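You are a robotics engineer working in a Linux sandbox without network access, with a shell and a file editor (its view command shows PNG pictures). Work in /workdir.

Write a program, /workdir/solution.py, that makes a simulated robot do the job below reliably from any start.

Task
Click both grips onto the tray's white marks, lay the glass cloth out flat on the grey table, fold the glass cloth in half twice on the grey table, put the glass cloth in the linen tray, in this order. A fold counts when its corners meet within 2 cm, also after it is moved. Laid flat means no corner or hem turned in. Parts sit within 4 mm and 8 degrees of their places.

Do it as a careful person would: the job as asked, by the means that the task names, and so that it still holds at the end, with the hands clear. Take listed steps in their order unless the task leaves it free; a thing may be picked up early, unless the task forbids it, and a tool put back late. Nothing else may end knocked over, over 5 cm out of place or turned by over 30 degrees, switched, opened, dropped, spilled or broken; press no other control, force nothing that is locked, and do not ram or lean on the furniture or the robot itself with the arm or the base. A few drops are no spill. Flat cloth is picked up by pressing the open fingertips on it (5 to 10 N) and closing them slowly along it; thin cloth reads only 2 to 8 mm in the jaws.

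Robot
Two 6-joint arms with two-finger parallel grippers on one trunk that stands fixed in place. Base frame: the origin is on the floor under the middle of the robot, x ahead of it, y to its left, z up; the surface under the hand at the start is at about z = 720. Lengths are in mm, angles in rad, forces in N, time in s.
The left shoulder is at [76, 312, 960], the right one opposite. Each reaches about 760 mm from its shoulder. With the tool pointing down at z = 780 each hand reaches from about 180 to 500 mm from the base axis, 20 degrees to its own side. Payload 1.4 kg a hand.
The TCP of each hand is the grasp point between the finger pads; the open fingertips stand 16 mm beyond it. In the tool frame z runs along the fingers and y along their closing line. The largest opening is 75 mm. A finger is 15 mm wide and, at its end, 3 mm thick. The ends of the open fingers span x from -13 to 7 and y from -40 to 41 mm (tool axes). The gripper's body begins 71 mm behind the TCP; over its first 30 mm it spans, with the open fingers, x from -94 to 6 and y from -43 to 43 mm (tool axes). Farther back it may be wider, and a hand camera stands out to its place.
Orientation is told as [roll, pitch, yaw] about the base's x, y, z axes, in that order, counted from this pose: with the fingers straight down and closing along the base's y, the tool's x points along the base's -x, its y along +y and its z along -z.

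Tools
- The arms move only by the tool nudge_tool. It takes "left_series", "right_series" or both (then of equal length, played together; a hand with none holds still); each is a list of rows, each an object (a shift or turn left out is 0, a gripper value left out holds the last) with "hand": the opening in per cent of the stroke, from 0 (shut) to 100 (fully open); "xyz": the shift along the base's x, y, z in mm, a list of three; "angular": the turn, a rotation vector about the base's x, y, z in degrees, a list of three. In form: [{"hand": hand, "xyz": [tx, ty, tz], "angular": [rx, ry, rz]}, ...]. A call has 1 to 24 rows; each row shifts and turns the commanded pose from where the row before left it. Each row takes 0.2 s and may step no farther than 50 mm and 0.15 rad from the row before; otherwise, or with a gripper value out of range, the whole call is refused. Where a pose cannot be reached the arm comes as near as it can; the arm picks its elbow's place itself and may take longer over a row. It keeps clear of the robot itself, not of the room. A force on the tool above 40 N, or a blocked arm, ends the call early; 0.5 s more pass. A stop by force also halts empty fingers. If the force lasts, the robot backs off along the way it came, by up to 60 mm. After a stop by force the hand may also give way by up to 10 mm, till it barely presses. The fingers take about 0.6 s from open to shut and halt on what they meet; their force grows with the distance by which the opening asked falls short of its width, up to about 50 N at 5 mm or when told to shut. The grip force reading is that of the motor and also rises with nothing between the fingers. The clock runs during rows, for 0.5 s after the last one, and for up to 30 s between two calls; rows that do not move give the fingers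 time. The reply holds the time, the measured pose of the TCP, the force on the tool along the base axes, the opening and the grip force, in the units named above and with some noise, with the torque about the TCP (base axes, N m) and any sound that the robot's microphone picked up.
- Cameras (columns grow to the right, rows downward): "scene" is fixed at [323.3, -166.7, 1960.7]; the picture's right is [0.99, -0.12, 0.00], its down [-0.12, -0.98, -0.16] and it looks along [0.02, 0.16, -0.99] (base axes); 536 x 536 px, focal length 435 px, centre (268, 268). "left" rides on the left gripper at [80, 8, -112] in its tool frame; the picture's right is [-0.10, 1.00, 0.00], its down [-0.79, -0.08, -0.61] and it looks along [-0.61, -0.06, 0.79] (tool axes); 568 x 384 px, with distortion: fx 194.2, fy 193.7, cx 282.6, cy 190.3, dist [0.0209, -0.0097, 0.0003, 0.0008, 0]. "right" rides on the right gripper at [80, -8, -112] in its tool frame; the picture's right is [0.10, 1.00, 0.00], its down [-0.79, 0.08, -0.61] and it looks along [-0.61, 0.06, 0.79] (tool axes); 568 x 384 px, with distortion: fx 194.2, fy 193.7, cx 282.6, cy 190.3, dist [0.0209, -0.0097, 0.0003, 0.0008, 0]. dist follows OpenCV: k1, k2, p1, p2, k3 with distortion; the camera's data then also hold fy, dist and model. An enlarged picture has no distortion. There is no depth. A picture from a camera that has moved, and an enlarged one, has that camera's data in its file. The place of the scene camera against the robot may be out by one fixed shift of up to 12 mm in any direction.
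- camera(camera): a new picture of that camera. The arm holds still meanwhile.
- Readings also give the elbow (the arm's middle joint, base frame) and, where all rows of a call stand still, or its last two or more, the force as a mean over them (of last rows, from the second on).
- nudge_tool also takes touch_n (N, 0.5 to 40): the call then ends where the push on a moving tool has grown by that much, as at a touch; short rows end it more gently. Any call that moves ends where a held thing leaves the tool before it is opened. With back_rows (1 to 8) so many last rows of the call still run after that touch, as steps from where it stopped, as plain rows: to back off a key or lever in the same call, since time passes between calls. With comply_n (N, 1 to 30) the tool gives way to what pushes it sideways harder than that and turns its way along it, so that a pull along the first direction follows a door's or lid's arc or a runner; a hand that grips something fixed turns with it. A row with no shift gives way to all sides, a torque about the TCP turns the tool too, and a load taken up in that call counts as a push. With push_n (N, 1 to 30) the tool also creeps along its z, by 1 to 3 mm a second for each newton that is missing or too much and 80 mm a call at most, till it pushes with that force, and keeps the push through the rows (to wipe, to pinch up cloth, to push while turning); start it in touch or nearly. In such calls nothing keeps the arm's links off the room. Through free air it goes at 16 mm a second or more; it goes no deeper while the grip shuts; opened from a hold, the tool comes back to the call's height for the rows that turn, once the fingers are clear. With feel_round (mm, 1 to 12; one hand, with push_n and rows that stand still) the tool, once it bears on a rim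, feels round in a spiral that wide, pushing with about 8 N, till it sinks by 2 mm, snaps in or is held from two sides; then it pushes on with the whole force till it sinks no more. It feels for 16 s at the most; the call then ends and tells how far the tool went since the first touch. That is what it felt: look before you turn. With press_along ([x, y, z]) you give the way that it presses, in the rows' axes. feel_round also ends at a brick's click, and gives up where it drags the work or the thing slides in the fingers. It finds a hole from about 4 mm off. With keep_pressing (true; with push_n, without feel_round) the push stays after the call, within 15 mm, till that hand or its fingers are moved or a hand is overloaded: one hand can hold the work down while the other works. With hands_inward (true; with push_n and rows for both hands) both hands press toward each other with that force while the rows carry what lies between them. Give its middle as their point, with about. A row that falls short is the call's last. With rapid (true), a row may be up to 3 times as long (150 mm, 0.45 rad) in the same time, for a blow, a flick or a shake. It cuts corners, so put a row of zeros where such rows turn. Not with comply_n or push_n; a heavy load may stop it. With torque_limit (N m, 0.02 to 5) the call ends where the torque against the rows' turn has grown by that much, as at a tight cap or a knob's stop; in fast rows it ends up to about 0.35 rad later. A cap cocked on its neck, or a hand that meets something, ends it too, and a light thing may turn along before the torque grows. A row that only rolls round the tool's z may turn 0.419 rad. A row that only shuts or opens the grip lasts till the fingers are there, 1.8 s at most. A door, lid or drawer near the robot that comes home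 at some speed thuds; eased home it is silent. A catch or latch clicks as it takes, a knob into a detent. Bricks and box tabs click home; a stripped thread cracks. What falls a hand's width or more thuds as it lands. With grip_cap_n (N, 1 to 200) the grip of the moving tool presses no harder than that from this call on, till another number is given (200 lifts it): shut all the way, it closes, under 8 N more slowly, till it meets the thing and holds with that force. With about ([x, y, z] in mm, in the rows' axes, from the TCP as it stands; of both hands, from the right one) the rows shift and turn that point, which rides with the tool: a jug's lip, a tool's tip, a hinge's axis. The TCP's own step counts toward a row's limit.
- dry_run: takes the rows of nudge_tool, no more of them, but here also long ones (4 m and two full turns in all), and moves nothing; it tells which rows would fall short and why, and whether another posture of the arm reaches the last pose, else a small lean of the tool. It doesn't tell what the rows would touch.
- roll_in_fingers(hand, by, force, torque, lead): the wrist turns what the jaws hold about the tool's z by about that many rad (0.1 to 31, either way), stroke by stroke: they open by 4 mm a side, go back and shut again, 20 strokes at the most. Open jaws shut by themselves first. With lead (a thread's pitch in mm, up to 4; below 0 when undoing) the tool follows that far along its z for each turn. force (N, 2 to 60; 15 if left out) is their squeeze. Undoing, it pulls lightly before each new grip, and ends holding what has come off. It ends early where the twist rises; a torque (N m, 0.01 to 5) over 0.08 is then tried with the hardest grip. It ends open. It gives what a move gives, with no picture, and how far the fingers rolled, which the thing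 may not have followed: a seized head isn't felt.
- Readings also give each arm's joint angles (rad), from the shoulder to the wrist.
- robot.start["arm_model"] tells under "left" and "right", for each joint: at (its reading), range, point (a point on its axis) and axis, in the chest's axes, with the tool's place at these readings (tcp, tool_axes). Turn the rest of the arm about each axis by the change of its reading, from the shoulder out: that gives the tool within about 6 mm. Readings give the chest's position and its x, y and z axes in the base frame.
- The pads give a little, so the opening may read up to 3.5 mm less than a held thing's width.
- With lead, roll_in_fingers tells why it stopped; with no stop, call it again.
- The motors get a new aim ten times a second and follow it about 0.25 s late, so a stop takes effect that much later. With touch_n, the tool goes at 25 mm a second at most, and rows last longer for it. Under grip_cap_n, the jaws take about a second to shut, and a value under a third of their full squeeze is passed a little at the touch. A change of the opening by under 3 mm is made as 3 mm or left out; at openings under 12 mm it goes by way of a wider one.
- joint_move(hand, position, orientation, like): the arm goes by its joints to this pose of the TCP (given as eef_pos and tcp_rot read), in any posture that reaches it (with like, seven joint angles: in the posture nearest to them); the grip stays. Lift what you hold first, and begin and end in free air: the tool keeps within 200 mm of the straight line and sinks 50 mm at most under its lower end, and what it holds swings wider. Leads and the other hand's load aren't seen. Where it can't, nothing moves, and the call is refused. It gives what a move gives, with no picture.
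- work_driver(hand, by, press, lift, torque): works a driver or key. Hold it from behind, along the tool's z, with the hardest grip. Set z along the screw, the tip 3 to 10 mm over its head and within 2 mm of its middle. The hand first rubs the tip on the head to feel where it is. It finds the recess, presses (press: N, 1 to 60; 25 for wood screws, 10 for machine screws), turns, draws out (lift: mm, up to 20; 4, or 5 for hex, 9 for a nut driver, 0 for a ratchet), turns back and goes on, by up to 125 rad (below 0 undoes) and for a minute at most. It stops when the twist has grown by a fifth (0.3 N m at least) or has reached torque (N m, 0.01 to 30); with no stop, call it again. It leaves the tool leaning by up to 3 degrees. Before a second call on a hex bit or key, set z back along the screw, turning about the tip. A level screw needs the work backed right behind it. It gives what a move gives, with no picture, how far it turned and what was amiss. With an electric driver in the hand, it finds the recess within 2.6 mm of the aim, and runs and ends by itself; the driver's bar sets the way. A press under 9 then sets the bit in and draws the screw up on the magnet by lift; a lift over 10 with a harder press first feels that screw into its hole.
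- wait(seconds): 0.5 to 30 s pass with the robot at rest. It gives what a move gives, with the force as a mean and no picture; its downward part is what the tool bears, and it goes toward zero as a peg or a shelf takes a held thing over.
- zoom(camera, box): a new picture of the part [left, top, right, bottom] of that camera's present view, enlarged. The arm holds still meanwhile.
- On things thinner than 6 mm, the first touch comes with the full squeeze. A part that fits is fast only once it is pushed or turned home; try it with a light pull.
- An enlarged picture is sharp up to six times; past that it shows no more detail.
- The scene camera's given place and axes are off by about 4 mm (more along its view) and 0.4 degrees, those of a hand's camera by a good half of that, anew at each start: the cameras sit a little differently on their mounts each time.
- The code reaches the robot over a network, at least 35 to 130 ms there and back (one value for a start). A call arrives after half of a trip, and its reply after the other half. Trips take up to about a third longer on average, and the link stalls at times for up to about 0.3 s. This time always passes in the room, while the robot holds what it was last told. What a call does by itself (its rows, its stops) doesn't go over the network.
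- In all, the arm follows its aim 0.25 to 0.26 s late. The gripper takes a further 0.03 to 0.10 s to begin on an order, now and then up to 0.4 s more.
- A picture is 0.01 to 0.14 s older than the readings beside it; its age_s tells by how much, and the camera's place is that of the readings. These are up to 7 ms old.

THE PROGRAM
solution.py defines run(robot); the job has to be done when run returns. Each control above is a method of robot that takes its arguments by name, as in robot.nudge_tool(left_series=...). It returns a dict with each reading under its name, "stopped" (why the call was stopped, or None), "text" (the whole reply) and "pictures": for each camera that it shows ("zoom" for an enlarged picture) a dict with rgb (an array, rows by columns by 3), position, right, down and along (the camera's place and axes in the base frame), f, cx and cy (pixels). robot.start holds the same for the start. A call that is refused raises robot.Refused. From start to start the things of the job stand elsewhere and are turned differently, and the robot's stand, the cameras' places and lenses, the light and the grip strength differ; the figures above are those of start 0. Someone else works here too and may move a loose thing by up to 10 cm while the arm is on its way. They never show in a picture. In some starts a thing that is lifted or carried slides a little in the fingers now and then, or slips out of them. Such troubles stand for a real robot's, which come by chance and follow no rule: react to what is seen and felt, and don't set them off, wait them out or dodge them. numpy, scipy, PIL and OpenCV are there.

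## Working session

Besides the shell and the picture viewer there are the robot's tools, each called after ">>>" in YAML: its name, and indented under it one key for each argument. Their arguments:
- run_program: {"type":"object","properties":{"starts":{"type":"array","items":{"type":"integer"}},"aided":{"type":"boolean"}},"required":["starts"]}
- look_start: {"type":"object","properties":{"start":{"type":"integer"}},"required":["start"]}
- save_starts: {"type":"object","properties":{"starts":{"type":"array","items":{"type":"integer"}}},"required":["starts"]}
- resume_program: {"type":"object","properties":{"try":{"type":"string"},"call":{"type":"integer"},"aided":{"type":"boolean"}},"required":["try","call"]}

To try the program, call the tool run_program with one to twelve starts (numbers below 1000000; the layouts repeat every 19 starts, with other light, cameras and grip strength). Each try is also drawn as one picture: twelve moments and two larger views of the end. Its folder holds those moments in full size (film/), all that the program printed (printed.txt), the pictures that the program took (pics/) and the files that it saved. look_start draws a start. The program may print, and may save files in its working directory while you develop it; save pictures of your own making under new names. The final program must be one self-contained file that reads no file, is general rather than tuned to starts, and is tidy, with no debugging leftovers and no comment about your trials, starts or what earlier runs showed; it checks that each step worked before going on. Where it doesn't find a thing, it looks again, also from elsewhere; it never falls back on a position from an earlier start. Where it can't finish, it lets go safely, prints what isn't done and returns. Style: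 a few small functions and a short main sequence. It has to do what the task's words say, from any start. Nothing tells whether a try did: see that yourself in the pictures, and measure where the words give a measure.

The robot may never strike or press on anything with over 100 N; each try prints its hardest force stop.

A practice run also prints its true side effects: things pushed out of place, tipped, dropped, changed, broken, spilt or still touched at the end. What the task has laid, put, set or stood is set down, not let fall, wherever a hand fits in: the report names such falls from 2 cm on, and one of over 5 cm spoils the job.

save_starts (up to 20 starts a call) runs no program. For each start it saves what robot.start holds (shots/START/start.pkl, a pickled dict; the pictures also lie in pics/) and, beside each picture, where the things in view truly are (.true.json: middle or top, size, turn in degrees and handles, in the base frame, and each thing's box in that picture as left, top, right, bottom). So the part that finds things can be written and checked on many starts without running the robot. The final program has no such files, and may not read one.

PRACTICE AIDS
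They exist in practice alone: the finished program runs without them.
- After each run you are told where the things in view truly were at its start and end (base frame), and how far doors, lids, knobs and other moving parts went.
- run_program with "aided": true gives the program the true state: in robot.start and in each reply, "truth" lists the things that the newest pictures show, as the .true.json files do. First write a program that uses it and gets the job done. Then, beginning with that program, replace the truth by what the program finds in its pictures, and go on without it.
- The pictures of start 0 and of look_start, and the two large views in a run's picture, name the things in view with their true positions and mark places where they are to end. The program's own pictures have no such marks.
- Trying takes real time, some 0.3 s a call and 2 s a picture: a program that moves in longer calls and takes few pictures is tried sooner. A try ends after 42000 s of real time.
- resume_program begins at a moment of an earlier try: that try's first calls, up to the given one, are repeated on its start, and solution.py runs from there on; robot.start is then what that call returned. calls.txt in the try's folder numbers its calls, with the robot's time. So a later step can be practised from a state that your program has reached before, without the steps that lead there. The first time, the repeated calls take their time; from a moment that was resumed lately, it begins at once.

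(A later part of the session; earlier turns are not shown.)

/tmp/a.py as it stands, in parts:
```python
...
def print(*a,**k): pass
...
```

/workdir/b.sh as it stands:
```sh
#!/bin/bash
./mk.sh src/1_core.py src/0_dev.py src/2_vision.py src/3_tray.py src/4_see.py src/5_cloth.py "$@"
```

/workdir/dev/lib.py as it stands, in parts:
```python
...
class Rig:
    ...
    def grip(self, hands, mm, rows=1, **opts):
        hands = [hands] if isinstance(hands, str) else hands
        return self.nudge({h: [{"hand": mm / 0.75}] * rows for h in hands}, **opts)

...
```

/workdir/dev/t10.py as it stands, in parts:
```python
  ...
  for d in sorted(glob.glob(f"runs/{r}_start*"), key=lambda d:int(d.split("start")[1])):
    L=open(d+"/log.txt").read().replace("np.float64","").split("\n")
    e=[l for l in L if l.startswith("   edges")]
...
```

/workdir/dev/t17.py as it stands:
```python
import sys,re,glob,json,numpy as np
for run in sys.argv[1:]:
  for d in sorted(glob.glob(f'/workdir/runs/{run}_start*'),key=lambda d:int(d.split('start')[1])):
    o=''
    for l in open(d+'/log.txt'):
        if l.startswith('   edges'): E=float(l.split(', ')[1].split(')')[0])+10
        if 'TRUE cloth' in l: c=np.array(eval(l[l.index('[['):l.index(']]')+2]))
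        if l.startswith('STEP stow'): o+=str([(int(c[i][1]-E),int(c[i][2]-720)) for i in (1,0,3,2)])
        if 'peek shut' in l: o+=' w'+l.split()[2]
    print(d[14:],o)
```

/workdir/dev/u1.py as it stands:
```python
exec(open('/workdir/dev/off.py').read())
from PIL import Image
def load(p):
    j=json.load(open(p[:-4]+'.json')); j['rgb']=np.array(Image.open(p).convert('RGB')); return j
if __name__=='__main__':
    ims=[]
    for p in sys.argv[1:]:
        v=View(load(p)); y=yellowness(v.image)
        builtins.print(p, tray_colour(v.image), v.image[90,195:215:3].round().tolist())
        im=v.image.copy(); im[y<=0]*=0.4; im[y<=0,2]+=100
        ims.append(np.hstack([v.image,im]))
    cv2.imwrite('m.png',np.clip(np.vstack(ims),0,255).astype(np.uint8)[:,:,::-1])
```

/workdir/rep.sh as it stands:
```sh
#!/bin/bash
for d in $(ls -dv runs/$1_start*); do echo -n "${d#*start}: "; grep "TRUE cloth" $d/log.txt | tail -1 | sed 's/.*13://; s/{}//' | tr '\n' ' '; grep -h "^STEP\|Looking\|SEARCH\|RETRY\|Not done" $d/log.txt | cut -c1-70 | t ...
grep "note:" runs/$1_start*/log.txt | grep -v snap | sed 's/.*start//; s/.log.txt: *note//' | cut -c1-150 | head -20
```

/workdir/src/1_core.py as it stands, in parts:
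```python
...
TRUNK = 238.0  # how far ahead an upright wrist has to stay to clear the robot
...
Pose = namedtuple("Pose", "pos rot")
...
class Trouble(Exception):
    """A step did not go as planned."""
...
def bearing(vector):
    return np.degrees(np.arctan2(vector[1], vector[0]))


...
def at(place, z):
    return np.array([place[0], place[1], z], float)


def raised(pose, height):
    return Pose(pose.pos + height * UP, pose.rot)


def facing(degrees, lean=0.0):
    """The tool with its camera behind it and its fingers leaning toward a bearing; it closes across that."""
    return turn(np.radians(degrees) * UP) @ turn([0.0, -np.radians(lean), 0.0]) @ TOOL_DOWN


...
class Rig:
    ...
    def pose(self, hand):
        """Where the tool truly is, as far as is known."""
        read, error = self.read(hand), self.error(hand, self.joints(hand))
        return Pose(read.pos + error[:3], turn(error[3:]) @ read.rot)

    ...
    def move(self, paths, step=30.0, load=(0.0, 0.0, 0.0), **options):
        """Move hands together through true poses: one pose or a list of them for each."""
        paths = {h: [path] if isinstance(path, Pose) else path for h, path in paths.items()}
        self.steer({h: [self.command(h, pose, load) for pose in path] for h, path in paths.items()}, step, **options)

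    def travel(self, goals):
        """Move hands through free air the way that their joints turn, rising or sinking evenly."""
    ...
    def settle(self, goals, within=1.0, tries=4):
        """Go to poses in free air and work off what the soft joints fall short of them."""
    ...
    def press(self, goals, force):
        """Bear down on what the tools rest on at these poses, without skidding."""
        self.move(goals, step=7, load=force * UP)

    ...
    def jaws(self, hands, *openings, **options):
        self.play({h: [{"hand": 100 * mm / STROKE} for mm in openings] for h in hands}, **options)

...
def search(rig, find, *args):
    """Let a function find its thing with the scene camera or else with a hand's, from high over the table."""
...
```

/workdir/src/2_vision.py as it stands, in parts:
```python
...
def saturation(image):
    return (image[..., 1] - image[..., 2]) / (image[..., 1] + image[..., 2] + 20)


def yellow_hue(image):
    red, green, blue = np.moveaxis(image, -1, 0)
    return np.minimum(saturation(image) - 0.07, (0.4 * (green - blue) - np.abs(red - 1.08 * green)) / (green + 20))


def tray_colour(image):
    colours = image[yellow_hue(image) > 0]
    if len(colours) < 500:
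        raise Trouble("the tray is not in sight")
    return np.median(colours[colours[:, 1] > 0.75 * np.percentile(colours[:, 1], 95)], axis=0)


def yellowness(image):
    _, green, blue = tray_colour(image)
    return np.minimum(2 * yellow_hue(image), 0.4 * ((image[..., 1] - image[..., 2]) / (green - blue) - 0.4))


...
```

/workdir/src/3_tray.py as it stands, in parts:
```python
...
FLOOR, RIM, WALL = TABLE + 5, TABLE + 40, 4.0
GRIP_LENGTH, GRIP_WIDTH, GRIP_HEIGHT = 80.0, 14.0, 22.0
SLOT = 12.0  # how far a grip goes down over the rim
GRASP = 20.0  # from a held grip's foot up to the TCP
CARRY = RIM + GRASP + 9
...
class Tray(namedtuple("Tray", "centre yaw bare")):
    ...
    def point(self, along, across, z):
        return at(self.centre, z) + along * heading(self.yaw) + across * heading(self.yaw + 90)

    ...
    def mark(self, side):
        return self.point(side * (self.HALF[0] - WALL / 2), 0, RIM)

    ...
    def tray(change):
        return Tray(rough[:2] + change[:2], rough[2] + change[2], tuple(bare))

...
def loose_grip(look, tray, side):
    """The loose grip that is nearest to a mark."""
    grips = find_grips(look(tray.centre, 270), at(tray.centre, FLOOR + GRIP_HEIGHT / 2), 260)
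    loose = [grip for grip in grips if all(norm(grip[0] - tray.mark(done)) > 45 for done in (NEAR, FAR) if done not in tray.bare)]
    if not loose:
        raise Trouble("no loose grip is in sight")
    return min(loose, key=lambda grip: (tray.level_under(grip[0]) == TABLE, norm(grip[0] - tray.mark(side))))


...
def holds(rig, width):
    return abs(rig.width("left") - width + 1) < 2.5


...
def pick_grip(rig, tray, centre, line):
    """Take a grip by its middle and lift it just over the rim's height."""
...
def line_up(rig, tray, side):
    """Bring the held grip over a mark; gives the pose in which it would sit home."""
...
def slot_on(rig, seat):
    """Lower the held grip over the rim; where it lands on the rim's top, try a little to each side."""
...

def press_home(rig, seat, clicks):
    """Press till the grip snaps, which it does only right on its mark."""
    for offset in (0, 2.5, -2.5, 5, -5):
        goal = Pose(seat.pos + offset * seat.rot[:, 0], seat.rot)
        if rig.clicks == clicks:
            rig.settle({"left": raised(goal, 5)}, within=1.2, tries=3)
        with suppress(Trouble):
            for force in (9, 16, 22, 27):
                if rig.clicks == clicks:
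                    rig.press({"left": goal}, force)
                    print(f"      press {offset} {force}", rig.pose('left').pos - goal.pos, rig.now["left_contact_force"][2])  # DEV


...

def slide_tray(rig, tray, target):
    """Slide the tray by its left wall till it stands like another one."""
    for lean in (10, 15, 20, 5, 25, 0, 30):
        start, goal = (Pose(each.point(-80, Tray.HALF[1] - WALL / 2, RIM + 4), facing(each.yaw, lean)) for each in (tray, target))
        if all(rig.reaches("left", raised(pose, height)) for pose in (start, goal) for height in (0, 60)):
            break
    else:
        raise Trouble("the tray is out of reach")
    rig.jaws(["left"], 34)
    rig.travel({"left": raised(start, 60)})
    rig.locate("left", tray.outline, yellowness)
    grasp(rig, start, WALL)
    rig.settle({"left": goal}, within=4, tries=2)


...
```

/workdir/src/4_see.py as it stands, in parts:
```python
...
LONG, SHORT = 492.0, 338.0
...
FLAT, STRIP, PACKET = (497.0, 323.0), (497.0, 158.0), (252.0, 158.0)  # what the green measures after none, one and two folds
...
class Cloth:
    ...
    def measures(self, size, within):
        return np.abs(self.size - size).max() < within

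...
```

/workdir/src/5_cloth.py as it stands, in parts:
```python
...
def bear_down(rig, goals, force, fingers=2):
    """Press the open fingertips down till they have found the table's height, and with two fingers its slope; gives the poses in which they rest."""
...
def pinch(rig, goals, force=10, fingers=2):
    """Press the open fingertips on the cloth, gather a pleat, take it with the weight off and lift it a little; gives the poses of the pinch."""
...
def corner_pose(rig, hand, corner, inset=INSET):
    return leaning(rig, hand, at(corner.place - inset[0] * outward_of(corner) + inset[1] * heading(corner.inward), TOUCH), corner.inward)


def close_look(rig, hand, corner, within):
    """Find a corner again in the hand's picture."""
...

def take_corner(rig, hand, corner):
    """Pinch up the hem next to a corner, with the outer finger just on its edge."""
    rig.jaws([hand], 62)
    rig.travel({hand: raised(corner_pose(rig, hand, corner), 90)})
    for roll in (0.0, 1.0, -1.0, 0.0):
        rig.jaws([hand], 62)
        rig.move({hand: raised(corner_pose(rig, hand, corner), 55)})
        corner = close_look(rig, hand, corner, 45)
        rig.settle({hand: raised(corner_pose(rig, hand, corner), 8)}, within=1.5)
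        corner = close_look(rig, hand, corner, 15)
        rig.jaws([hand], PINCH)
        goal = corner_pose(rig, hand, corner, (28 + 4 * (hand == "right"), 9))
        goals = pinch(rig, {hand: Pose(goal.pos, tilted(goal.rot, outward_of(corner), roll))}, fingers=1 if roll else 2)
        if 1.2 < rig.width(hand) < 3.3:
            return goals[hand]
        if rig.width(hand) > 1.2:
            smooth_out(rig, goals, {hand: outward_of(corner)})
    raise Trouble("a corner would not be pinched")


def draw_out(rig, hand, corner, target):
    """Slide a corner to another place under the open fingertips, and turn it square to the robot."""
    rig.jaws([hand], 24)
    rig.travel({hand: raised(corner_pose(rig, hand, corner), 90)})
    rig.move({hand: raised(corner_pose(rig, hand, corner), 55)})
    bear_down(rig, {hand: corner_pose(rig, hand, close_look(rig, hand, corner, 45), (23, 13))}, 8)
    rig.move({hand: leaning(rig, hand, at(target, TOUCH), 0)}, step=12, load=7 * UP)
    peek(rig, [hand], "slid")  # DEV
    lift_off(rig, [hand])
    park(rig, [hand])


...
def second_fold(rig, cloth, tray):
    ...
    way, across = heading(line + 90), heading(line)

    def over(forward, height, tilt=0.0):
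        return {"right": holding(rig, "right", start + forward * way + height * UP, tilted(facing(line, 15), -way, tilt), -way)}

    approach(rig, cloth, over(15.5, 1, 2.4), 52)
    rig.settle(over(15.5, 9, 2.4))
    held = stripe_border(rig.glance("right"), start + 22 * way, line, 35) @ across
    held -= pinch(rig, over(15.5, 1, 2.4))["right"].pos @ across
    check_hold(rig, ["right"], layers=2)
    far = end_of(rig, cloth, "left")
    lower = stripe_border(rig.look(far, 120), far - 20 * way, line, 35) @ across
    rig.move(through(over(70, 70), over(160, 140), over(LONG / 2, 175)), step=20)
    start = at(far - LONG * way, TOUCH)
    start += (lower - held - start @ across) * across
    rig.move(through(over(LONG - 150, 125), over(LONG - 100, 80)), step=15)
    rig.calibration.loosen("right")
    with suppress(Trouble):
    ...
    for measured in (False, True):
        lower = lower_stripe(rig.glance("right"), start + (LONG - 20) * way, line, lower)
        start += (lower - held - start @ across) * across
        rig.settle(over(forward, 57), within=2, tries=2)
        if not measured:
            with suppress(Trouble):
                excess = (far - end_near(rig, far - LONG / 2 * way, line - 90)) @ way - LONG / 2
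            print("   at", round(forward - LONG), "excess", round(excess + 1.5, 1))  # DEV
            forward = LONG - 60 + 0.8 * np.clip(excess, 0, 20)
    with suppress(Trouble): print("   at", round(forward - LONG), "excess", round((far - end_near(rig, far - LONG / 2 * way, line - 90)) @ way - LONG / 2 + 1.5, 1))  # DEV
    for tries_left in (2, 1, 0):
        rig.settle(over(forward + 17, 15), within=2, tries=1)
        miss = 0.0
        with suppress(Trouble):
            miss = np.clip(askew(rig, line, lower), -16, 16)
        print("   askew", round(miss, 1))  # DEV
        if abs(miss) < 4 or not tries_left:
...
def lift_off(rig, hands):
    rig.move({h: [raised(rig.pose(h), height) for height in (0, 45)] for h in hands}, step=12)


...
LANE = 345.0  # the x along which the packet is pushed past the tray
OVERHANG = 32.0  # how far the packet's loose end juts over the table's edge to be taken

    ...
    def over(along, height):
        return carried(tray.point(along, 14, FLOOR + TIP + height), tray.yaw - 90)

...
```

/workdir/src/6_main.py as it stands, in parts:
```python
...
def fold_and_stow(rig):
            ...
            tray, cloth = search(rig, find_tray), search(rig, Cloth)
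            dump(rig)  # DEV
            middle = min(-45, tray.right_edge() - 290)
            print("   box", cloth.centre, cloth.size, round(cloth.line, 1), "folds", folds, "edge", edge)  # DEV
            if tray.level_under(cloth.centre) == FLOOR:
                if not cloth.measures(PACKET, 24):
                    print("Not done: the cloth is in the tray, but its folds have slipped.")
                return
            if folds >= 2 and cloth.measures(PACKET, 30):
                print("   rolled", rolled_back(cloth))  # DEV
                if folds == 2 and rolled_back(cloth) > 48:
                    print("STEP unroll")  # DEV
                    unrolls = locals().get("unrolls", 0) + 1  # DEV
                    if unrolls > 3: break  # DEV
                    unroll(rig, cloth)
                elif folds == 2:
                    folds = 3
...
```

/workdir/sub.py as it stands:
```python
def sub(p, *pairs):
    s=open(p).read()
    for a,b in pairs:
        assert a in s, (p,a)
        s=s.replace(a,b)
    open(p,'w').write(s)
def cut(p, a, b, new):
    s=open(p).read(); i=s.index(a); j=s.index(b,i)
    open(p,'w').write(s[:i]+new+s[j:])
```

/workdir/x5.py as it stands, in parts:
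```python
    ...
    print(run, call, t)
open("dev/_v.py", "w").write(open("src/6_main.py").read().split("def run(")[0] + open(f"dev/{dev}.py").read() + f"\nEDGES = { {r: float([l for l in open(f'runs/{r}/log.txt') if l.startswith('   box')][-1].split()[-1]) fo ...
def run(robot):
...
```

```bash
cd /workdir && cp -r src src_old17 && cat > /tmp/e.py <<'E'
import sys; sys.path.insert(0,'/workdir')
from sub import *
sub('src/2_vision.py',('''    _, green, blue = tray_colour(image)
    return np.minimum(2 * yellow_hue(image), 0.4 * ((image[..., 1] - image[..., 2]) / (green - blue) - 0.4))
''','''    colour = tray_colour(image)
    score = np.minimum(2 * yellow_hue(image), 0.4 * ((image[..., 1] - image[..., 2]) / (colour[1] - colour[2]) - 0.4))
    enclosed = cv2.morphologyEx((score > 0).astype(np.uint8), cv2.MORPH_CLOSE, np.ones((35, 35)))
    shaded = (cv2.erode(enclosed, np.ones((5, 5))) > 0) & (saturation(image) > 0.75 * saturation(colour))
    return np.where(shaded, np.maximum(score, 0.05), score)
'''))
cut('src/3_tray.py','def press_home','def slide_tray','''def press_home(rig, seat):
    """Slot the held grip on and press till it snaps, which it does only right on its mark."""
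    clicks = rig.clicks
    for offset in (-0.5, -3, 2, -5.5, 4.5):
        goal = slot_on(rig, Pose(seat.pos + offset * seat.rot[:, 0], seat.rot))
        for force in (9, 16, 22, 27):
            with suppress(Trouble):
                rig.press({"left": goal}, force)
            print(f"      press {offset} {force}", rig.pose('left').pos - goal.pos, rig.now["left_contact_force"][2])  # DEV
            if rig.clicks > clicks:
                return
        rig.move({"left": raised(goal, SLOT + 4)}, step=10)
    raise Trouble("the grip did not snap on")


def fit_grip(rig, tray, side):
    """Take a loose grip and click it on; one that will not go on is stood back in the tray."""
    pick_grip(rig, tray, *search(rig, loose_grip, tray, side))
    try:
        press_home(rig, line_up(rig, tray, side))
    except Trouble:
        if holds(rig, GRIP_WIDTH):
            rot = facing(bearing(-rig.pose("left").rot[:, 0]))
            rig.travel({"left": Pose(at(rig.pose("left").pos, CARRY + 15), rot)})
            rig.move({"left": [Pose(tray.point(0, 0, z), rot) for z in (CARRY + 15, FLOOR + GRASP)]}, step=15)
        raise


''')
sub('src/3_tray.py',('''if done not in tray.bare)]
''','''if done not in tray.bare)]
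    loose = [grip for grip in loose if grip[0][0] > TRUNK + 15]  # the robot's own stand has dark bars too
'''))
sub('src/5_cloth.py',('''def take_corner(rig, hand, corner):
    """Pinch up the hem next to a corner, with the outer finger just on its edge."""
    rig.jaws([hand], 62)
    rig.travel({hand: raised(corner_pose(rig, hand, corner), 90)})
    for roll in (0.0, 1.0, -1.0, 0.0):
        rig.jaws([hand], 62)
        rig.move({hand: raised(corner_pose(rig, hand, corner), 55)})
        corner = close_look(rig, hand, corner, 45)
        rig.settle({hand: raised(corner_pose(rig, hand, corner), 8)}, within=1.5)
        corner = close_look(rig, hand, corner, 15)
''','''def touch_corner(rig, hand, corner):
    """Stand the fingertips on a corner, which also tells the table's height there; gives the corner as the hand saw it."""
    rig.jaws([hand], 24)
    rig.travel({hand: raised(corner_pose(rig, hand, corner), 90)})
    rig.move({hand: raised(corner_pose(rig, hand, corner), 55)})
    corner = close_look(rig, hand, corner, 45)
    bear_down(rig, {hand: corner_pose(rig, hand, corner, (23, 13))}, 8)
    return corner


def take_corner(rig, hand, corner):
    """Pinch up the hem next to a corner, with the outer finger just on its edge."""
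    corner = touch_corner(rig, hand, corner)
    lift_off(rig, [hand])
    for roll in (0.0, 1.0, -1.0, 0.0):
        rig.jaws([hand], 62)
        rig.move({hand: raised(corner_pose(rig, hand, corner), 55)})
        with suppress(Trouble):
            corner = close_look(rig, hand, corner, 30)
        rig.settle({hand: raised(corner_pose(rig, hand, corner), 8)}, within=1.5)
        with suppress(Trouble):
            corner = close_look(rig, hand, corner, 15)
'''),('''    rig.jaws([hand], 24)
    rig.travel({hand: raised(corner_pose(rig, hand, corner), 90)})
    rig.move({hand: raised(corner_pose(rig, hand, corner), 55)})
    bear_down(rig, {hand: corner_pose(rig, hand, close_look(rig, hand, corner, 45), (23, 13))}, 8)
''','''    touch_corner(rig, hand, corner)
'''),
('(28 + 4 * (hand == "right"), 9)','(29 + 3 * (hand == "right"), 9)'),
('forward = LONG - 60 + 0.8','forward = LONG - 65 + 0.8'),
('''held -= pinch(rig, over(15.5, 1, 2.4))["right"].pos @ across
''','''held -= pinch(rig, over(15.5, 1, 2.4))["right"].pos @ across - 4
'''),
('OVERHANG = 32.0','OVERHANG = 33.0'))
sub('src/6_main.py',('cloth.measures(PACKET, 30)','cloth.measures(PACKET, 30 * (folds - 1))'))
E
python3 /tmp/e.py; grep -n "held" src_old16/5_cloth.py | head; python3 dev/t17.py 177; python3 dev/t17.py 171; python3 dev/u1.py $(ls runs/177_start110/pics/*left.png | sed -n '3,4p') runs/177_start110/pics/103_left.png
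```

```text
299:        held = pinch(rig, {hand: goal}, force=14, fingers=1)
301:            return held[hand]
303:        smooth_out(rig, held, {hand: np.zeros(3)})
360:    held = stripe_border(rig.glance("right"), start + 22 * way, line, 35) @ across + 9  # the pinch draws the corners in a little
361:    held -= pinch(rig, over(15.5, 1, 2.4))["right"].pos @ across
367:    start += (lower - held - start @ across) * across
375:        start += (lower - held - start @ across) * across
177_start89 
177_start103 
177_start104 
177_start105 [(11, -4), (16, -4), (24, -11), (27, -5)] w4.5
177_start106 [(6, 0), (12, 1), (26, -3), (25, 1)] w4.0
177_start107 [(14, -5), (18, -5), (23, -7), (24, -4)] w3.9
177_start108 [(5, 0), (10, 2), (22, -2), (22, 2)] w5.0
177_start109 [(14, -7), (20, -8), (25, -12), (26, -7)] w3.7
177_start110 [(13, -3), (13, -2), (20, -3), (19, 1)] w4.0
177_start111 [(-7, 1), (7, -6), (22, -10), (23, -5)] w4.8
177_start112 
177_start113 [(12, -6), (17, -7), (25, -13), (27, -9)] w3.7
171_start88 [(19, -7), (23, -4), (21, 1), (19, 2)] w3.9
171_start89 
171_start92 [(17, -4), (22, -4), (21, -2), (19, 3)] w4.0
171_start94 [(17, -5), (23, -5), (16, 2), (17, 4)] w4.8
171_start95 [(21, -10), (26, -9), (21, -7), (21, -3)] w4.0
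171_start96 [(18, -7), (22, -8), (26, -9), (25, -2)] w5.0
171_start97 [(24, -8), (20, -2), (18, 2), (11, 5)] w3.9
171_start98 [(21, -10), (28, -7), (16, 1), (16, 5)] w3.8
171_start99 [(15, -4), (17, -4), (17, -1), (16, 4)] w4.1
171_start100 [(14, -6), (18, -8), (20, -7), (21, 1)] w4.8
171_start101 [(13, -4), (17, -4), (25, -6), (24, 1)] w4.1
171_start102 [(17, -5), (16, -5), (15, 1), (8, 6)] w3.6
runs/177_start110/pics/014_left.png [182.6 159.5  73.7] [[179.0, 156.0, 73.0], [179.0, 156.0, 73.0], [179.0, 156.0, 74.0], [179.0, 156.0, 73.0], [180.0, 156.0, 73.0], [180.0, 156.0, 73.0], [179.0, 156.0, 72.0]]
runs/177_start110/pics/023_left.png [194.6 171.4  79.3] [[111.0, 82.0, 24.0], [107.0, 78.0, 22.0], [104.0, 76.0, 22.0], [99.0, 73.0, 21.0], [89.0, 65.0, 19.0], [82.0, 62.0, 20.0], [88.0, 68.0, 28.0]]
runs/177_start110/pics/103_left.png [185.7 167.3  80.8] [[180.0, 161.0, 73.0], [180.0, 161.0, 72.0], [181.0, 162.0, 73.0], [180.0, 162.0, 73.0], [182.0, 162.0, 74.0], [182.0, 163.0, 74.0], [182.0, 163.0, 74.0]]
```

View /workdir/m.png

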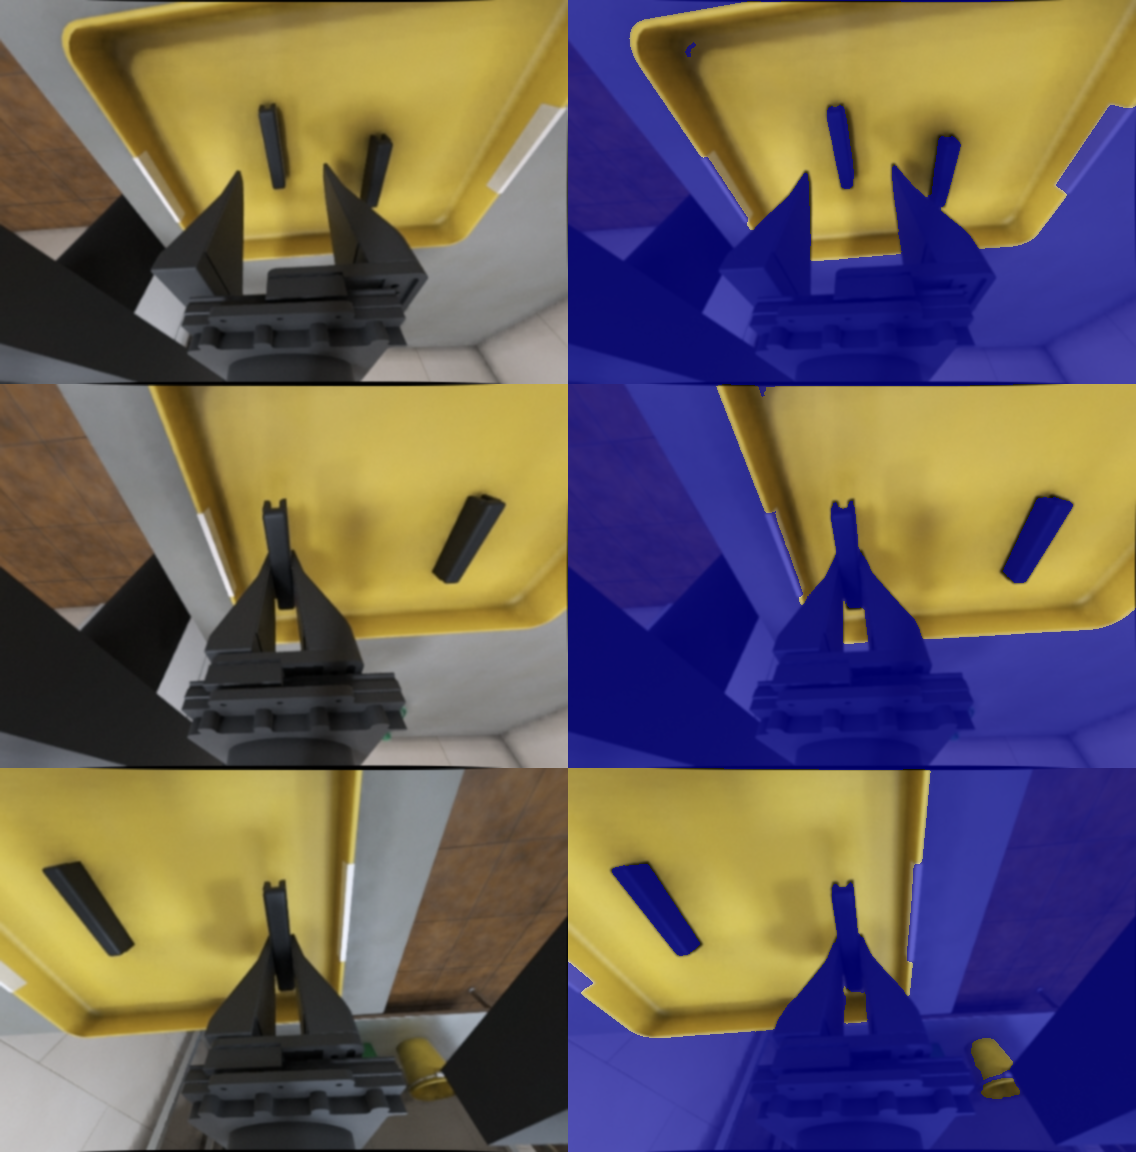

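```bash
cd /workdir && ./b.sh src/6_main.py
```

```text
built
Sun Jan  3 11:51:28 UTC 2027
```

>>> run_program:
  starts: [500,501,502,503,504,505,506,507,508,509,510,511]

```text
start 500: the program ran to its end; ended at 320 s after 324 calls; force stops 0; side effects: none; picture: runs/178_start500/film.png
truly, at the start (base frame, mm): linen tray middle [392.0, 369.0, 740.0], turned -91.0 degrees; tray grip middle [343.0, 390.0, 736.0], turned -91.0 degrees; tray grip middle [442.0, 348.0, 736.0], turned -91.0 degrees; glass cloth middle [439.0, -168.0, 738.0], its own corners [[384.0, -54.0, 721.0], [526.0, -78.0, 721.0], [432.0, -200.0, 743.0], [275.0, -260.0, 722.0]], 30% lying open; grey table top [547.0, 39.0, 720.0], turned -90.0 degrees; linen tray top [392.0, 369.0, 725.0], turned -1.0 degrees
truly, at the end (base frame, mm): linen tray middle [406.0, 375.0, 740.0], turned -91.0 degrees; tray grip middle [243.0, 377.0, 759.0], turned -91.0 degrees; tray grip middle [403.0, 373.0, 736.0], turned -91.0 degrees; glass cloth middle [439.0, -168.0, 738.0], its own corners [[384.0, -54.0, 721.0], [526.0, -78.0, 721.0], [432.0, -200.0, 743.0], [275.0, -260.0, 722.0]], 30% lying open; grey table top [547.0, 39.0, 720.0], turned -90.0 degrees; linen tray top [406.0, 375.0, 725.0], turned -1.0 degrees
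FAILED clicking on both grips, and all work on the cloth the grips would not go on

start 501: the program ran to its end; ended at 565 s after 583 calls; force stops 0; side effects: none; picture: runs/178_start501/film.png
truly, at the start (base frame, mm): linen tray middle [392.0, 319.0, 740.0], turned -91.0 degrees; tray grip middle [343.0, 340.0, 736.0], turned -91.0 degrees; tray grip middle [442.0, 298.0, 736.0], turned -91.0 degrees; glass cloth middle [439.0, -218.0, 738.0], its own corners [[384.0, -104.0, 721.0], [526.0, -128.0, 721.0], [432.0, -250.0, 743.0], [275.0, -310.0, 722.0]], 30% lying open; grey table top [547.0, -11.0, 720.0], turned -90.0 degrees; linen tray top [392.0, 319.0, 725.0], turned -1.0 degrees
truly, at the end (base frame, mm): linen tray middle [400.0, 326.0, 740.0], turned -89.0 degrees; tray grip middle [237.0, 324.0, 759.0], turned -89.0 degrees; tray grip middle [563.0, 329.0, 759.0], turned -89.0 degrees; glass cloth middle [411.0, 339.0, 728.0], its own corners [[533.0, 416.0, 728.0], [530.0, 405.0, 726.0], [534.0, 406.0, 730.0], [537.0, 411.0, 728.0]], 27% lying open; grey table top [547.0, -11.0, 720.0], turned -90.0 degrees; linen tray top [400.0, 326.0, 725.0], turned 1.0 degrees

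start 502: the program ran to its end; ended at 723 s after 799 calls; force stops 0; side effects: none; picture: runs/178_start502/film.png
truly, at the start (base frame, mm): linen tray middle [446.0, 254.0, 740.0], turned -87.0 degrees; tray grip middle [395.0, 271.0, 736.0], turned -87.0 degrees; tray grip middle [497.0, 237.0, 736.0], turned -87.0 degrees; glass cloth middle [489.0, -268.0, 738.0], its own corners [[434.0, -154.0, 721.0], [576.0, -178.0, 721.0], [482.0, -300.0, 743.0], [325.0, -360.0, 722.0]], 30% lying open; grey table top [597.0, -61.0, 720.0], turned -90.0 degrees; linen tray top [446.0, 254.0, 725.0], turned 3.0 degrees
truly, at the end (base frame, mm): linen tray middle [452.0, 261.0, 740.0], turned -84.0 degrees; tray grip middle [290.0, 245.0, 759.0], turned -84.0 degrees; tray grip middle [614.0, 277.0, 759.0], turned -84.0 degrees; glass cloth middle [455.0, 278.0, 728.0], its own corners [[562.0, 375.0, 728.0], [563.0, 366.0, 726.0], [564.0, 365.0, 734.0], [565.0, 366.0, 729.0]], 27% lying open; grey table top [597.0, -61.0, 720.0], turned -90.0 degrees; linen tray top [452.0, 261.0, 725.0], turned 6.0 degrees

start 503: the program ran to its end; ended at 627 s after 655 calls; force stops 0; side effects: none; picture: runs/178_start503/film.png
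truly, at the start (base frame, mm): linen tray middle [505.0, 218.0, 740.0], turned -92.0 degrees; tray grip middle [456.0, 240.0, 736.0], turned -92.0 degrees; tray grip middle [555.0, 196.0, 736.0], turned -92.0 degrees; glass cloth middle [539.0, -318.0, 738.0], its own corners [[484.0, -204.0, 721.0], [626.0, -228.0, 721.0], [532.0, -350.0, 743.0], [375.0, -410.0, 722.0]], 30% lying open; grey table top [647.0, -111.0, 720.0], turned -90.0 degrees; linen tray top [505.0, 218.0, 725.0], turned -2.0 degrees
truly, at the end (base frame, mm): linen tray middle [516.0, 225.0, 740.0], turned -91.0 degrees; tray grip middle [353.0, 227.0, 759.0], turned -91.0 degrees; tray grip middle [679.0, 224.0, 759.0], turned -90.0 degrees; glass cloth middle [535.0, 237.0, 728.0], its own corners [[658.0, 315.0, 727.0], [657.0, 307.0, 726.0], [655.0, 306.0, 731.0], [661.0, 308.0, 729.0]], 27% lying open; grey table top [647.0, -111.0, 720.0], turned -90.0 degrees; linen tray top [516.0, 225.0, 725.0], turned -1.0 degrees

start 504: the program ran to its end; ended at 633 s after 648 calls; force stops 0; side effects: none; picture: runs/178_start504/film.png
truly, at the start (base frame, mm): linen tray middle [401.0, 353.0, 740.0], turned -92.0 degrees; tray grip middle [352.0, 375.0, 736.0], turned -92.0 degrees; tray grip middle [450.0, 331.0, 736.0], turned -92.0 degrees; glass cloth middle [439.0, -168.0, 738.0], its own corners [[384.0, -54.0, 721.0], [526.0, -78.0, 721.0], [432.0, -200.0, 743.0], [275.0, -260.0, 722.0]], 30% lying open; grey table top [547.0, 39.0, 720.0], turned -90.0 degrees; linen tray top [401.0, 353.0, 725.0], turned -2.0 degrees
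truly, at the end (base frame, mm): linen tray middle [413.0, 362.0, 740.0], turned -90.0 degrees; tray grip middle [250.0, 363.0, 759.0], turned -90.0 degrees; tray grip middle [576.0, 362.0, 759.0], turned -90.0 degrees; glass cloth middle [438.0, 373.0, 729.0], its own corners [[561.0, 452.0, 726.0], [562.0, 433.0, 726.0], [557.0, 443.0, 732.0], [564.0, 449.0, 729.0]], 26% lying open; grey table top [547.0, 39.0, 720.0], turned -90.0 degrees; linen tray top [413.0, 362.0, 725.0], turned 0.0 degrees

start 505: the program ran to its end; ended at 495 s after 530 calls; force stops 0; side effects: none; picture: runs/178_start505/film.png
truly, at the start (base frame, mm): linen tray middle [392.0, 298.0, 740.0], turned -86.0 degrees; tray grip middle [341.0, 314.0, 736.0], turned -86.0 degrees; tray grip middle [443.0, 281.0, 736.0], turned -86.0 degrees; glass cloth middle [439.0, -218.0, 738.0], its own corners [[384.0, -104.0, 721.0], [526.0, -128.0, 721.0], [432.0, -250.0, 743.0], [275.0, -310.0, 722.0]], 30% lying open; grey table top [547.0, -11.0, 720.0], turned -90.0 degrees; linen tray top [392.0, 298.0, 725.0], turned 4.0 degrees
truly, at the end (base frame, mm): linen tray middle [395.0, 301.0, 740.0], turned -85.0 degrees; tray grip middle [233.0, 288.0, 759.0], turned -86.0 degrees; tray grip middle [557.0, 315.0, 759.0], turned -86.0 degrees; glass cloth middle [408.0, 313.0, 728.0], its own corners [[514.0, 409.0, 727.0], [516.0, 400.0, 726.0], [519.0, 400.0, 731.0], [520.0, 406.0, 727.0]], 26% lying open; grey table top [547.0, -11.0, 720.0], turned -90.0 degrees; linen tray top [395.0, 301.0, 725.0], turned 5.0 degrees

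start 506: the program ran to its end; ended at 569 s after 588 calls; force stops 0; side effects: none; picture: runs/178_start506/film.png
truly, at the start (base frame, mm): linen tray middle [499.0, 259.0, 740.0], turned -95.0 degrees; tray grip middle [451.0, 283.0, 736.0], turned -95.0 degrees; tray grip middle [547.0, 234.0, 736.0], turned -95.0 degrees; glass cloth middle [539.0, -268.0, 738.0], its own corners [[484.0, -154.0, 721.0], [626.0, -178.0, 721.0], [532.0, -300.0, 743.0], [375.0, -360.0, 722.0]], 30% lying open; grey table top [647.0, -61.0, 720.0], turned -90.0 degrees; linen tray top [499.0, 259.0, 725.0], turned -5.0 degrees
truly, at the end (base frame, mm): linen tray middle [511.0, 271.0, 740.0], turned -92.0 degrees; tray grip middle [348.0, 277.0, 759.0], turned -92.0 degrees; tray grip middle [674.0, 264.0, 759.0], turned -92.0 degrees; glass cloth middle [520.0, 287.0, 729.0], its own corners [[640.0, 367.0, 726.0], [603.0, 299.0, 726.0], [634.0, 359.0, 734.0], [637.0, 363.0, 728.0]], 26% lying open; grey table top [647.0, -61.0, 720.0], turned -90.0 degrees; linen tray top [511.0, 271.0, 725.0], turned -2.0 degrees

start 507: the program ran to its end; ended at 535 s after 585 calls; force stops 0; side effects: none; picture: runs/178_start507/film.png
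truly, at the start (base frame, mm): linen tray middle [394.0, 358.0, 740.0], turned -94.0 degrees; tray grip middle [346.0, 382.0, 736.0], turned -94.0 degrees; tray grip middle [443.0, 335.0, 736.0], turned -94.0 degrees; glass cloth middle [439.0, -168.0, 738.0], its own corners [[384.0, -54.0, 721.0], [526.0, -78.0, 721.0], [432.0, -200.0, 743.0], [275.0, -260.0, 722.0]], 30% lying open; grey table top [547.0, 39.0, 720.0], turned -90.0 degrees; linen tray top [394.0, 358.0, 725.0], turned -4.0 degrees
truly, at the end (base frame, mm): linen tray middle [400.0, 366.0, 740.0], turned -93.0 degrees; tray grip middle [238.0, 376.0, 759.0], turned -93.0 degrees; tray grip middle [563.0, 357.0, 759.0], turned -93.0 degrees; glass cloth middle [417.0, 380.0, 728.0], its own corners [[541.0, 453.0, 728.0], [537.0, 445.0, 726.0], [543.0, 446.0, 733.0], [546.0, 450.0, 728.0]], 26% lying open; grey table top [547.0, 39.0, 720.0], turned -90.0 degrees; linen tray top [400.0, 366.0, 725.0], turned -3.0 degrees

start 508: the program ran to its end; ended at 494 s after 543 calls; force stops 0; side effects: none; picture: runs/178_start508/film.png
truly, at the start (base frame, mm): linen tray middle [449.0, 234.0, 740.0], turned -84.0 degrees; tray grip middle [398.0, 249.0, 736.0], turned -84.0 degrees; tray grip middle [501.0, 220.0, 736.0], turned -84.0 degrees; glass cloth middle [489.0, -268.0, 738.0], its own corners [[434.0, -154.0, 721.0], [576.0, -178.0, 721.0], [482.0, -300.0, 743.0], [325.0, -360.0, 722.0]], 30% lying open; grey table top [597.0, -61.0, 720.0], turned -90.0 degrees; linen tray top [449.0, 234.0, 725.0], turned 6.0 degrees
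truly, at the end (base frame, mm): linen tray middle [459.0, 243.0, 740.0], turned -81.0 degrees; tray grip middle [298.0, 217.0, 759.0], turned -81.0 degrees; tray grip middle [620.0, 268.0, 759.0], turned -81.0 degrees; glass cloth middle [464.0, 254.0, 728.0], its own corners [[573.0, 351.0, 727.0], [571.0, 343.0, 726.0], [569.0, 345.0, 731.0], [571.0, 350.0, 729.0]], 26% lying open; grey table top [597.0, -61.0, 720.0], turned -90.0 degrees; linen tray top [459.0, 243.0, 725.0], turned 9.0 degrees

start 509: the program ran to its end; ended at 524 s after 576 calls; force stops 0; side effects: none; picture: runs/178_start509/film.png
truly, at the start (base frame, mm): linen tray middle [442.0, 255.0, 740.0], turned -89.0 degrees; tray grip middle [392.0, 273.0, 736.0], turned -89.0 degrees; tray grip middle [493.0, 236.0, 736.0], turned -89.0 degrees; glass cloth middle [489.0, -268.0, 738.0], its own corners [[434.0, -154.0, 721.0], [576.0, -178.0, 721.0], [482.0, -300.0, 743.0], [325.0, -360.0, 722.0]], 30% lying open; grey table top [597.0, -61.0, 720.0], turned -90.0 degrees; linen tray top [442.0, 255.0, 725.0], turned 1.0 degrees
truly, at the end (base frame, mm): linen tray middle [450.0, 259.0, 740.0], turned -88.0 degrees; tray grip middle [287.0, 255.0, 759.0], turned -89.0 degrees; tray grip middle [613.0, 264.0, 759.0], turned -89.0 degrees; glass cloth middle [457.0, 264.0, 728.0], its own corners [[580.0, 345.0, 728.0], [574.0, 340.0, 726.0], [574.0, 339.0, 731.0], [578.0, 344.0, 729.0]], 26% lying open; grey table top [597.0, -61.0, 720.0], turned -90.0 degrees; linen tray top [450.0, 259.0, 725.0], turned 2.0 degrees

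start 510: the program ran to its end; ended at 549 s after 566 calls; force stops 0; side effects: none; picture: runs/178_start510/film.png
truly, at the start (base frame, mm): linen tray middle [400.0, 364.0, 740.0], turned -94.0 degrees; tray grip middle [352.0, 388.0, 736.0], turned -94.0 degrees; tray grip middle [448.0, 340.0, 736.0], turned -94.0 degrees; glass cloth middle [439.0, -168.0, 738.0], its own corners [[384.0, -54.0, 721.0], [526.0, -78.0, 721.0], [432.0, -200.0, 743.0], [275.0, -260.0, 722.0]], 30% lying open; grey table top [547.0, 39.0, 720.0], turned -90.0 degrees; linen tray top [400.0, 364.0, 725.0], turned -4.0 degrees
truly, at the end (base frame, mm): linen tray middle [408.0, 373.0, 740.0], turned -92.0 degrees; tray grip middle [245.0, 377.0, 759.0], turned -91.0 degrees; tray grip middle [571.0, 368.0, 759.0], turned -92.0 degrees; glass cloth middle [435.0, 387.0, 728.0], its own corners [[560.0, 465.0, 728.0], [559.0, 458.0, 726.0], [556.0, 453.0, 731.0], [560.0, 457.0, 729.0]], 27% lying open; grey table top [547.0, 39.0, 720.0], turned -90.0 degrees; linen tray top [408.0, 373.0, 725.0], turned -2.0 degrees

start 511: the program ran to its end; ended at 298 s after 335 calls; force stops 0; side effects: none; picture: runs/178_start511/film.png
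truly, at the start (base frame, mm): linen tray middle [397.0, 372.0, 740.0], turned -91.0 degrees; tray grip middle [348.0, 393.0, 736.0], turned -91.0 degrees; tray grip middle [447.0, 351.0, 736.0], turned -91.0 degrees; glass cloth middle [439.0, -168.0, 738.0], its own corners [[384.0, -54.0, 721.0], [526.0, -78.0, 721.0], [432.0, -200.0, 743.0], [275.0, -260.0, 722.0]], 30% lying open; grey table top [547.0, 39.0, 720.0], turned -90.0 degrees; linen tray top [397.0, 372.0, 725.0], turned -1.0 degrees
truly, at the end (base frame, mm): linen tray middle [385.0, 380.0, 740.0], turned -87.0 degrees; tray grip middle [222.0, 371.0, 759.0], turned -86.0 degrees; tray grip middle [548.0, 389.0, 759.0], turned -87.0 degrees; glass cloth middle [439.0, -168.0, 738.0], its own corners [[384.0, -54.0, 721.0], [526.0, -78.0, 721.0], [432.0, -200.0, 743.0], [275.0, -260.0, 722.0]], 30% lying open; grey table top [547.0, 39.0, 720.0], turned -90.0 degrees; linen tray top [385.0, 380.0, 725.0], turned 3.0 degrees
FAILED folding the cloth and putting it in the tray the tray would not slide
```

```bash
cd /workdir; ./rep.sh 178 | cut -c1-420; sed 's/np.float64//g; s/array//g; s/  */ /g' runs/178_start500/log.txt | cut -c1-190 | head -60
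```

```text
500: Looking again: the grip does not lie straight in the fingers. Looking again: the grip does not lie straight in the fingers. Looking again: the grip does not lie straight in the fingers. Looking again: the grip does not lie straight in the fingers. Looking again: the grip does not lie straight in the fingers. Looking again: the grip does not lie straight in the fingers. Looking again: the grip does not lie straig
501: spread spread fold1 fold2 uncurl slide stow home 
502:    SEARCH left_edge right    SEARCH left_edge left spread spread spread fold1    RETRY middle right 0.0    RETRY middle right 1.9    RETRY middle right 0.0 fold2 unroll uncurl slide stow home 
503: spread spread spread fold1 fold2 uncurl slide stow home 
504: spread spread fold1 fold2 unroll uncurl slide stow home 
505: spread spread fold1 fold2 uncurl slide stow home 
506: spread spread fold1 fold2 Looking again: the fingers do not hold the cloth. fold2 uncurl slide stow home 
507: spread spread fold1 fold2 unroll uncurl slide stow home 
508: spread spread fold1 fold2 uncurl slide stow home 
509: spread spread fold1 fold2 unroll uncurl slide stow home 
510: spread spread fold1 fold2 unroll uncurl slide stow home 
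511: Looking again: the grip would not go over the rim. Looking again: the tray is out of reach. Looking again: the tray is out of reach. Looking again: the tray is out of reach. Looking again: the tray is out of reach. Looking again: the tray is out of reach. Not done: folding the cloth and putting it in the tray (the tray would home 
503: 523.2 ['stopped in row 6 (left hand): the held thing left the tool; the commanded pose is now the measured one']
506: 362.2 ['stopped in row 4 (right hand): the held thing left the tool; the commanded pose is now the measured one']
508: 84.5 ['left hand out of reach, approached as far as the arm can: row 2 (row 2: joint 4 at its end (1 is at the shoulder); short by 33.0 mm and 0.
510: 363.5 ['stopped in row 4 (right hand): the held thing left the tool; the commanded pose is now the measured one']
510: 439.1 ['stopped in row 6 (left hand): the held thing left the tool; the commanded pose is now the measured one']
 tray [396.6 362.3] -0.77 []
 tray [396.6 362.2] -0.77 []
 locate#1 left chg [ -3.9 -13.8 -1.6] [-1.8 -0.2 1.1] err [0. 0. 0.] [0. 0. 0.] sd [1.8 1.9 3.7] [1. 0.4 0.4] fit 326 / 727 chi 1.7
 tray [417.8 365. ] -1.69 []
 grip [367.7 387.2 736. ] 14.9 77.4 88.3 0.14 1.01
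 grip [468.5 343.7 736. ] 17.4 76.7 88.3 0.07 1.02
 locate#2 left chg [7.4 3.5 0.4] [ 0.2 -1.6 0.1] err [ -3.8 -12.6 -0.4] [-1.6 0. 1.3] sd [1.2 1. 0.7] [0.2 0.3 0.2] fit 272 / 939 chi 3.4
 locate#3 left chg [ 1.6 -0.5 -0.3] [-0.1 -0.1 -0.2] err [ 3.5 -9.1 -0.1] [-1.4 -1.5 1.4] sd [1.2 0.6 0.7] [0.3 0.3 0.2] fit 190 / 848 chi 1.5
 grip [365.3 386.4 736. ] 13.6 80.2 88.6 0.14 1.02
 grip [371. 377.8 736. ] 26.9 94.6 91.4 -0.07 1.0
 locate#4 left chg [ 3.3 -2. -0.3] [-0.3 0.9 0.3] err [ 5.2 -9.5 -0.3] [-1.4 -1.7 1.2] sd [0.7 1.2 1.2] [0.4 0.3 0.3] fit 248 / 816 chi 11.4
 mark -2.6 0.53 1.01
 held -0.2 3.1 width 13.7
 locate#5 left chg [ 1.1 -0.4 0.6] [-0.2 0.1 0.2] err [ 8.9 -11.6 -0.4] [-1.6 -1. 1.5] sd [0.6 1.4 1.3] [0.4 0.2 0.3] fit 250 / 558 chi 1.5
 in 0 2 [-0.4 0.6 5. ]
 press -0.5 9 [-0.7 1.4 0.1] 11.4
 note: 41.8 ['heard: snap']
 press -0.5 16 [-0.9 1.3 -1.2] 17.0
 tray [417.8 365. ] -1.7 []
 locate#6 left chg [-5.1 -0.1 -0.8] [-0.2 0.9 -0.3] err [ 7.8 -11.8 -1.7] [-2. -1. 1.4] sd [0.5 0.5 1.3] [0.3 0.2 0.2] fit 395 / 628 chi 2.4
 tray [410.6 368.4] -0.51 []
 grip [240.7 371.9 736. ] 19.3 80.4 88.9 0.07 1.01
 grip [461.7 348.3 736. ] 17.0 76.6 89.2 0.07 1.02
 locate#7 left chg [3.7 1. 2.7] [ 0.5 -0.8 -0. ] err [ 3.5 -9.1 -1. ] [-2. 0.6 1.4] sd [0.7 0.5 0.5] [0.2 0.2 0.2] fit 333 / 816 chi 1.6
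 locate#8 left chg [-0.1 -0.1 0.6] [ 0. 0. -0.] err [ 7.5 -8.1 1.5] [-1.4 -0.2 1.4] sd [0.7 0.5 0.5] [0.3 0.2 0.2] fit 251 / 727 chi 0.4
 grip [459.9 350.1 736. ] 13.9 81.1 90.1 0.14 1.02
 locate#9 left chg [0.9 0.1 0.3] [-0. -0.1 -0. ] err [ 6.7 -7. 2.5] [-1.4 -0.2 1.4] sd [0.7 0.8 1.2] [0.5 0.2 0.3] fit 279 / 724 chi 0.1
 mark -0.1 0.52 1.0
Looking again: the grip does not lie straight in the fingers.
 tray [410.5 368.3] -0.5 []
 grip [406.8 365.3 736. ] 14.3 77.4 89.7 0.14 1.01
 grip [240.6 372.2 736. ] 19.2 81.2 88.8 0.07 1.01
 locate#10 left chg [-0.7 -0.2 -0.9] [ 0.1 0.1 -0.5] err [ 8.1 -9.1 2.4] [-1.4 -0.4 1.3] sd [0.8 0.8 0.3] [0.2 0.2 0.2] fit 289 / 717 chi 0.6
 locate#11 left chg [0.2 0.6 0.3] [ 0. -0.1 0.4] err [ 7.7 -9.2 1.4] [-1.3 -0.3 0.9] sd [0.8 0.7 0.2] [0.2 0.2 0.2] fit 266 / 708 chi 1.3
 grip [407. 365.7 736. ] 14.1 82.5 89.6 0.14 1.01
 locate#12 left chg [ 0.5 0.2 -0.1] [-0.1 -0. 0.1] err [ 7.3 -6.6 2.3] [-1.3 -0.2 1.3] sd [0.7 0.9 1.3] [0.5 0.2 0.3] fit 283 / 733 chi 0.1
 mark 0.1 0.52 1.0
Looking again: the grip does not lie straight in the fingers.
 tray [410.6 368.3] -0.5 []
 grip [407.3 365.2 736. ] 14.4 75.7 88.8 0.14 0.97
 grip [240.6 372.1 736. ] 19.2 81.1 89.0 0.07 1.01
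 locate#13 left chg [-0.3 -0. 0. ] [-0.2 -0. -0.3] err [ 8.2 -8.7 1.8] [-1.3 -0.3 1.4] sd [0.9 0.8 0.3] [0.2 0.2 0.2] fit 289 / 734 chi 0.3
 locate#14 left chg [-0.2 0.1 0.2] [0.1 0. 0.2] err [ 8.2 -8.6 1.7] [-1.5 -0.4 1.1] sd [0.9 0.8 0.2] [0.2 0.2 0.2] fit 271 / 732 chi 0.5
 grip [407.5 367. 736. ] 13.8 81.9 89.0 0.14 1.01
 locate#15 left chg [ 0.3 -0.2 -0.1] [-0.1 -0. 0. ] err [ 7.4 -6.3 2.5] [-1.4 -0.2 1.3] sd [0.7 0.8 1.3] [0.5 0.2 0.3] fit 281 / 718 chi 0.1
 mark -0.1 0.52 1.0
Looking again: the grip does not lie straight in the fingers.
 tray [410.6 368.3] -0.51 []
 grip [405.2 367.5 736. ] 14.3 76.7 90.6 0.14 1.01
 grip [240.6 372. 736. ] 19.3 81.1 89.0 0.07 1.01
 locate#16 left chg [-0.3 -0. -0.5] [ 0.1 0. -0.1] err [ 8.1 -8.9 2. ] [-1.5 -0.3 1.3] sd [1. 0.9 0.3] [0.2 0.2 0.2] fit 289 / 696 chi 0.1
 locate#17 left chg [-0. -0.3 0.8] [-0. -0.1 0. ] err [ 8.1 -8.8 1.4] [-1.3 -0.3 1.2] sd [0.9 0.8 0.2] [0.2 0.2 0.2] fit 263 / 688 chi 0.6
 grip [405.2 368.6 736. ] 13.9 82.2 90.6 0.14 1.01
 locate#18 left chg [ 0.3 0.1 -0.2] [-0. -0. 0.] err [ 7.7 -6.9 3. ] [-1.4 -0.3 1.2] sd [0.7 0.8 1.3] [0.4 0.2 0.3] fit 285 / 713 chi 0.1
 mark 0.1 0.52 1.0
Looking again: the grip does not lie straight in the fingers.
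 tray [410.5 368.3] -0.51 []
 grip [406.1 366.6 736. ] 14.4 76.4 89.7 0.14 1.0
 grip [240.6 372.1 736. ] 19.2 81.1 89.0 0.07 1.01
 locate#19 left chg [-0.4 -0. -0.3] [-0.1 0. -0.2] err [ 8.2 -9.1 2.1] [-1.4 -0.4 1.2] sd [1. 0.8 0.3] [0.2 0.3 0.2] fit 288 / 718 chi 0.2
```

```bash
cd /workdir && sed 's/np.float64//g; s/array//g; s/  */ /g' runs/178_start511/log.txt | cut -c1-190 | awk '/edges/{f=1} f' | head -60
```

```text
 edges 526.0424988672173 []
 fingers left -2.25 1.75 4.9375
 locate#16 left chg [-3.1 -4.6 2.5] [ 0.2 1. -0. ] err [10.7 -4.8 1.6] [-4.4 -5.6 4.5] sd [1.2 0.9 2. ] [0.3 0.3 0.2] fit 349 / 504 chi 7.2
 fingers left -0.75 0.41566265060240964 5.1875
 locate#17 left chg [ 0.9 -0.7 0.9] [ 0.1 -0.2 0.1] err [ 7.4 -9.1 6.9] [-4.8 -4.2 4. ] sd [2.1 0.5 1.8] [0.3 0.3 0.3] fit 348 / 389 chi 0.5
 fingers right -0.25 1.0073529411764706 4.958333333333333
 locate#18 right chg [ 4. -0.3 3.8] [ 0.4 -0.8 -0.6] err [-8.7 4.3 2.1] [0. 0. 0.] sd [1.5 0.8 1.9] [0.3 0.3 0.3] fit 360 / 621 chi 0.4
 fingers right -0.75 0.6390041493775933 5.020833333333333
 locate#19 right chg [ 1.6 -2.4 0.8] [-0.3 -0.4 -0.3] err [-4.5 4.4 6.1] [ 0.4 -0.8 -0.6] sd [2.3 0.7 2.2] [0.4 0.3 0.3] fit 341 / 389 chi 1.8
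 tray [391.8 383.4] 3.38 []
Looking again: the tray is out of reach.
 tray [391.8 383.4] 3.39 []
Looking again: the tray is out of reach.
 tray [391.7 383.4] 3.39 []
Looking again: the tray is out of reach.
 tray [391.7 383.4] 3.39 []
Looking again: the tray is out of reach.
 tray [391.8 383.4] 3.39 []
Looking again: the tray is out of reach.
Not done: folding the cloth and putting it in the tray (the tray would not slide).
STEP home
 tray [391.8 383.4] 3.39 []
```

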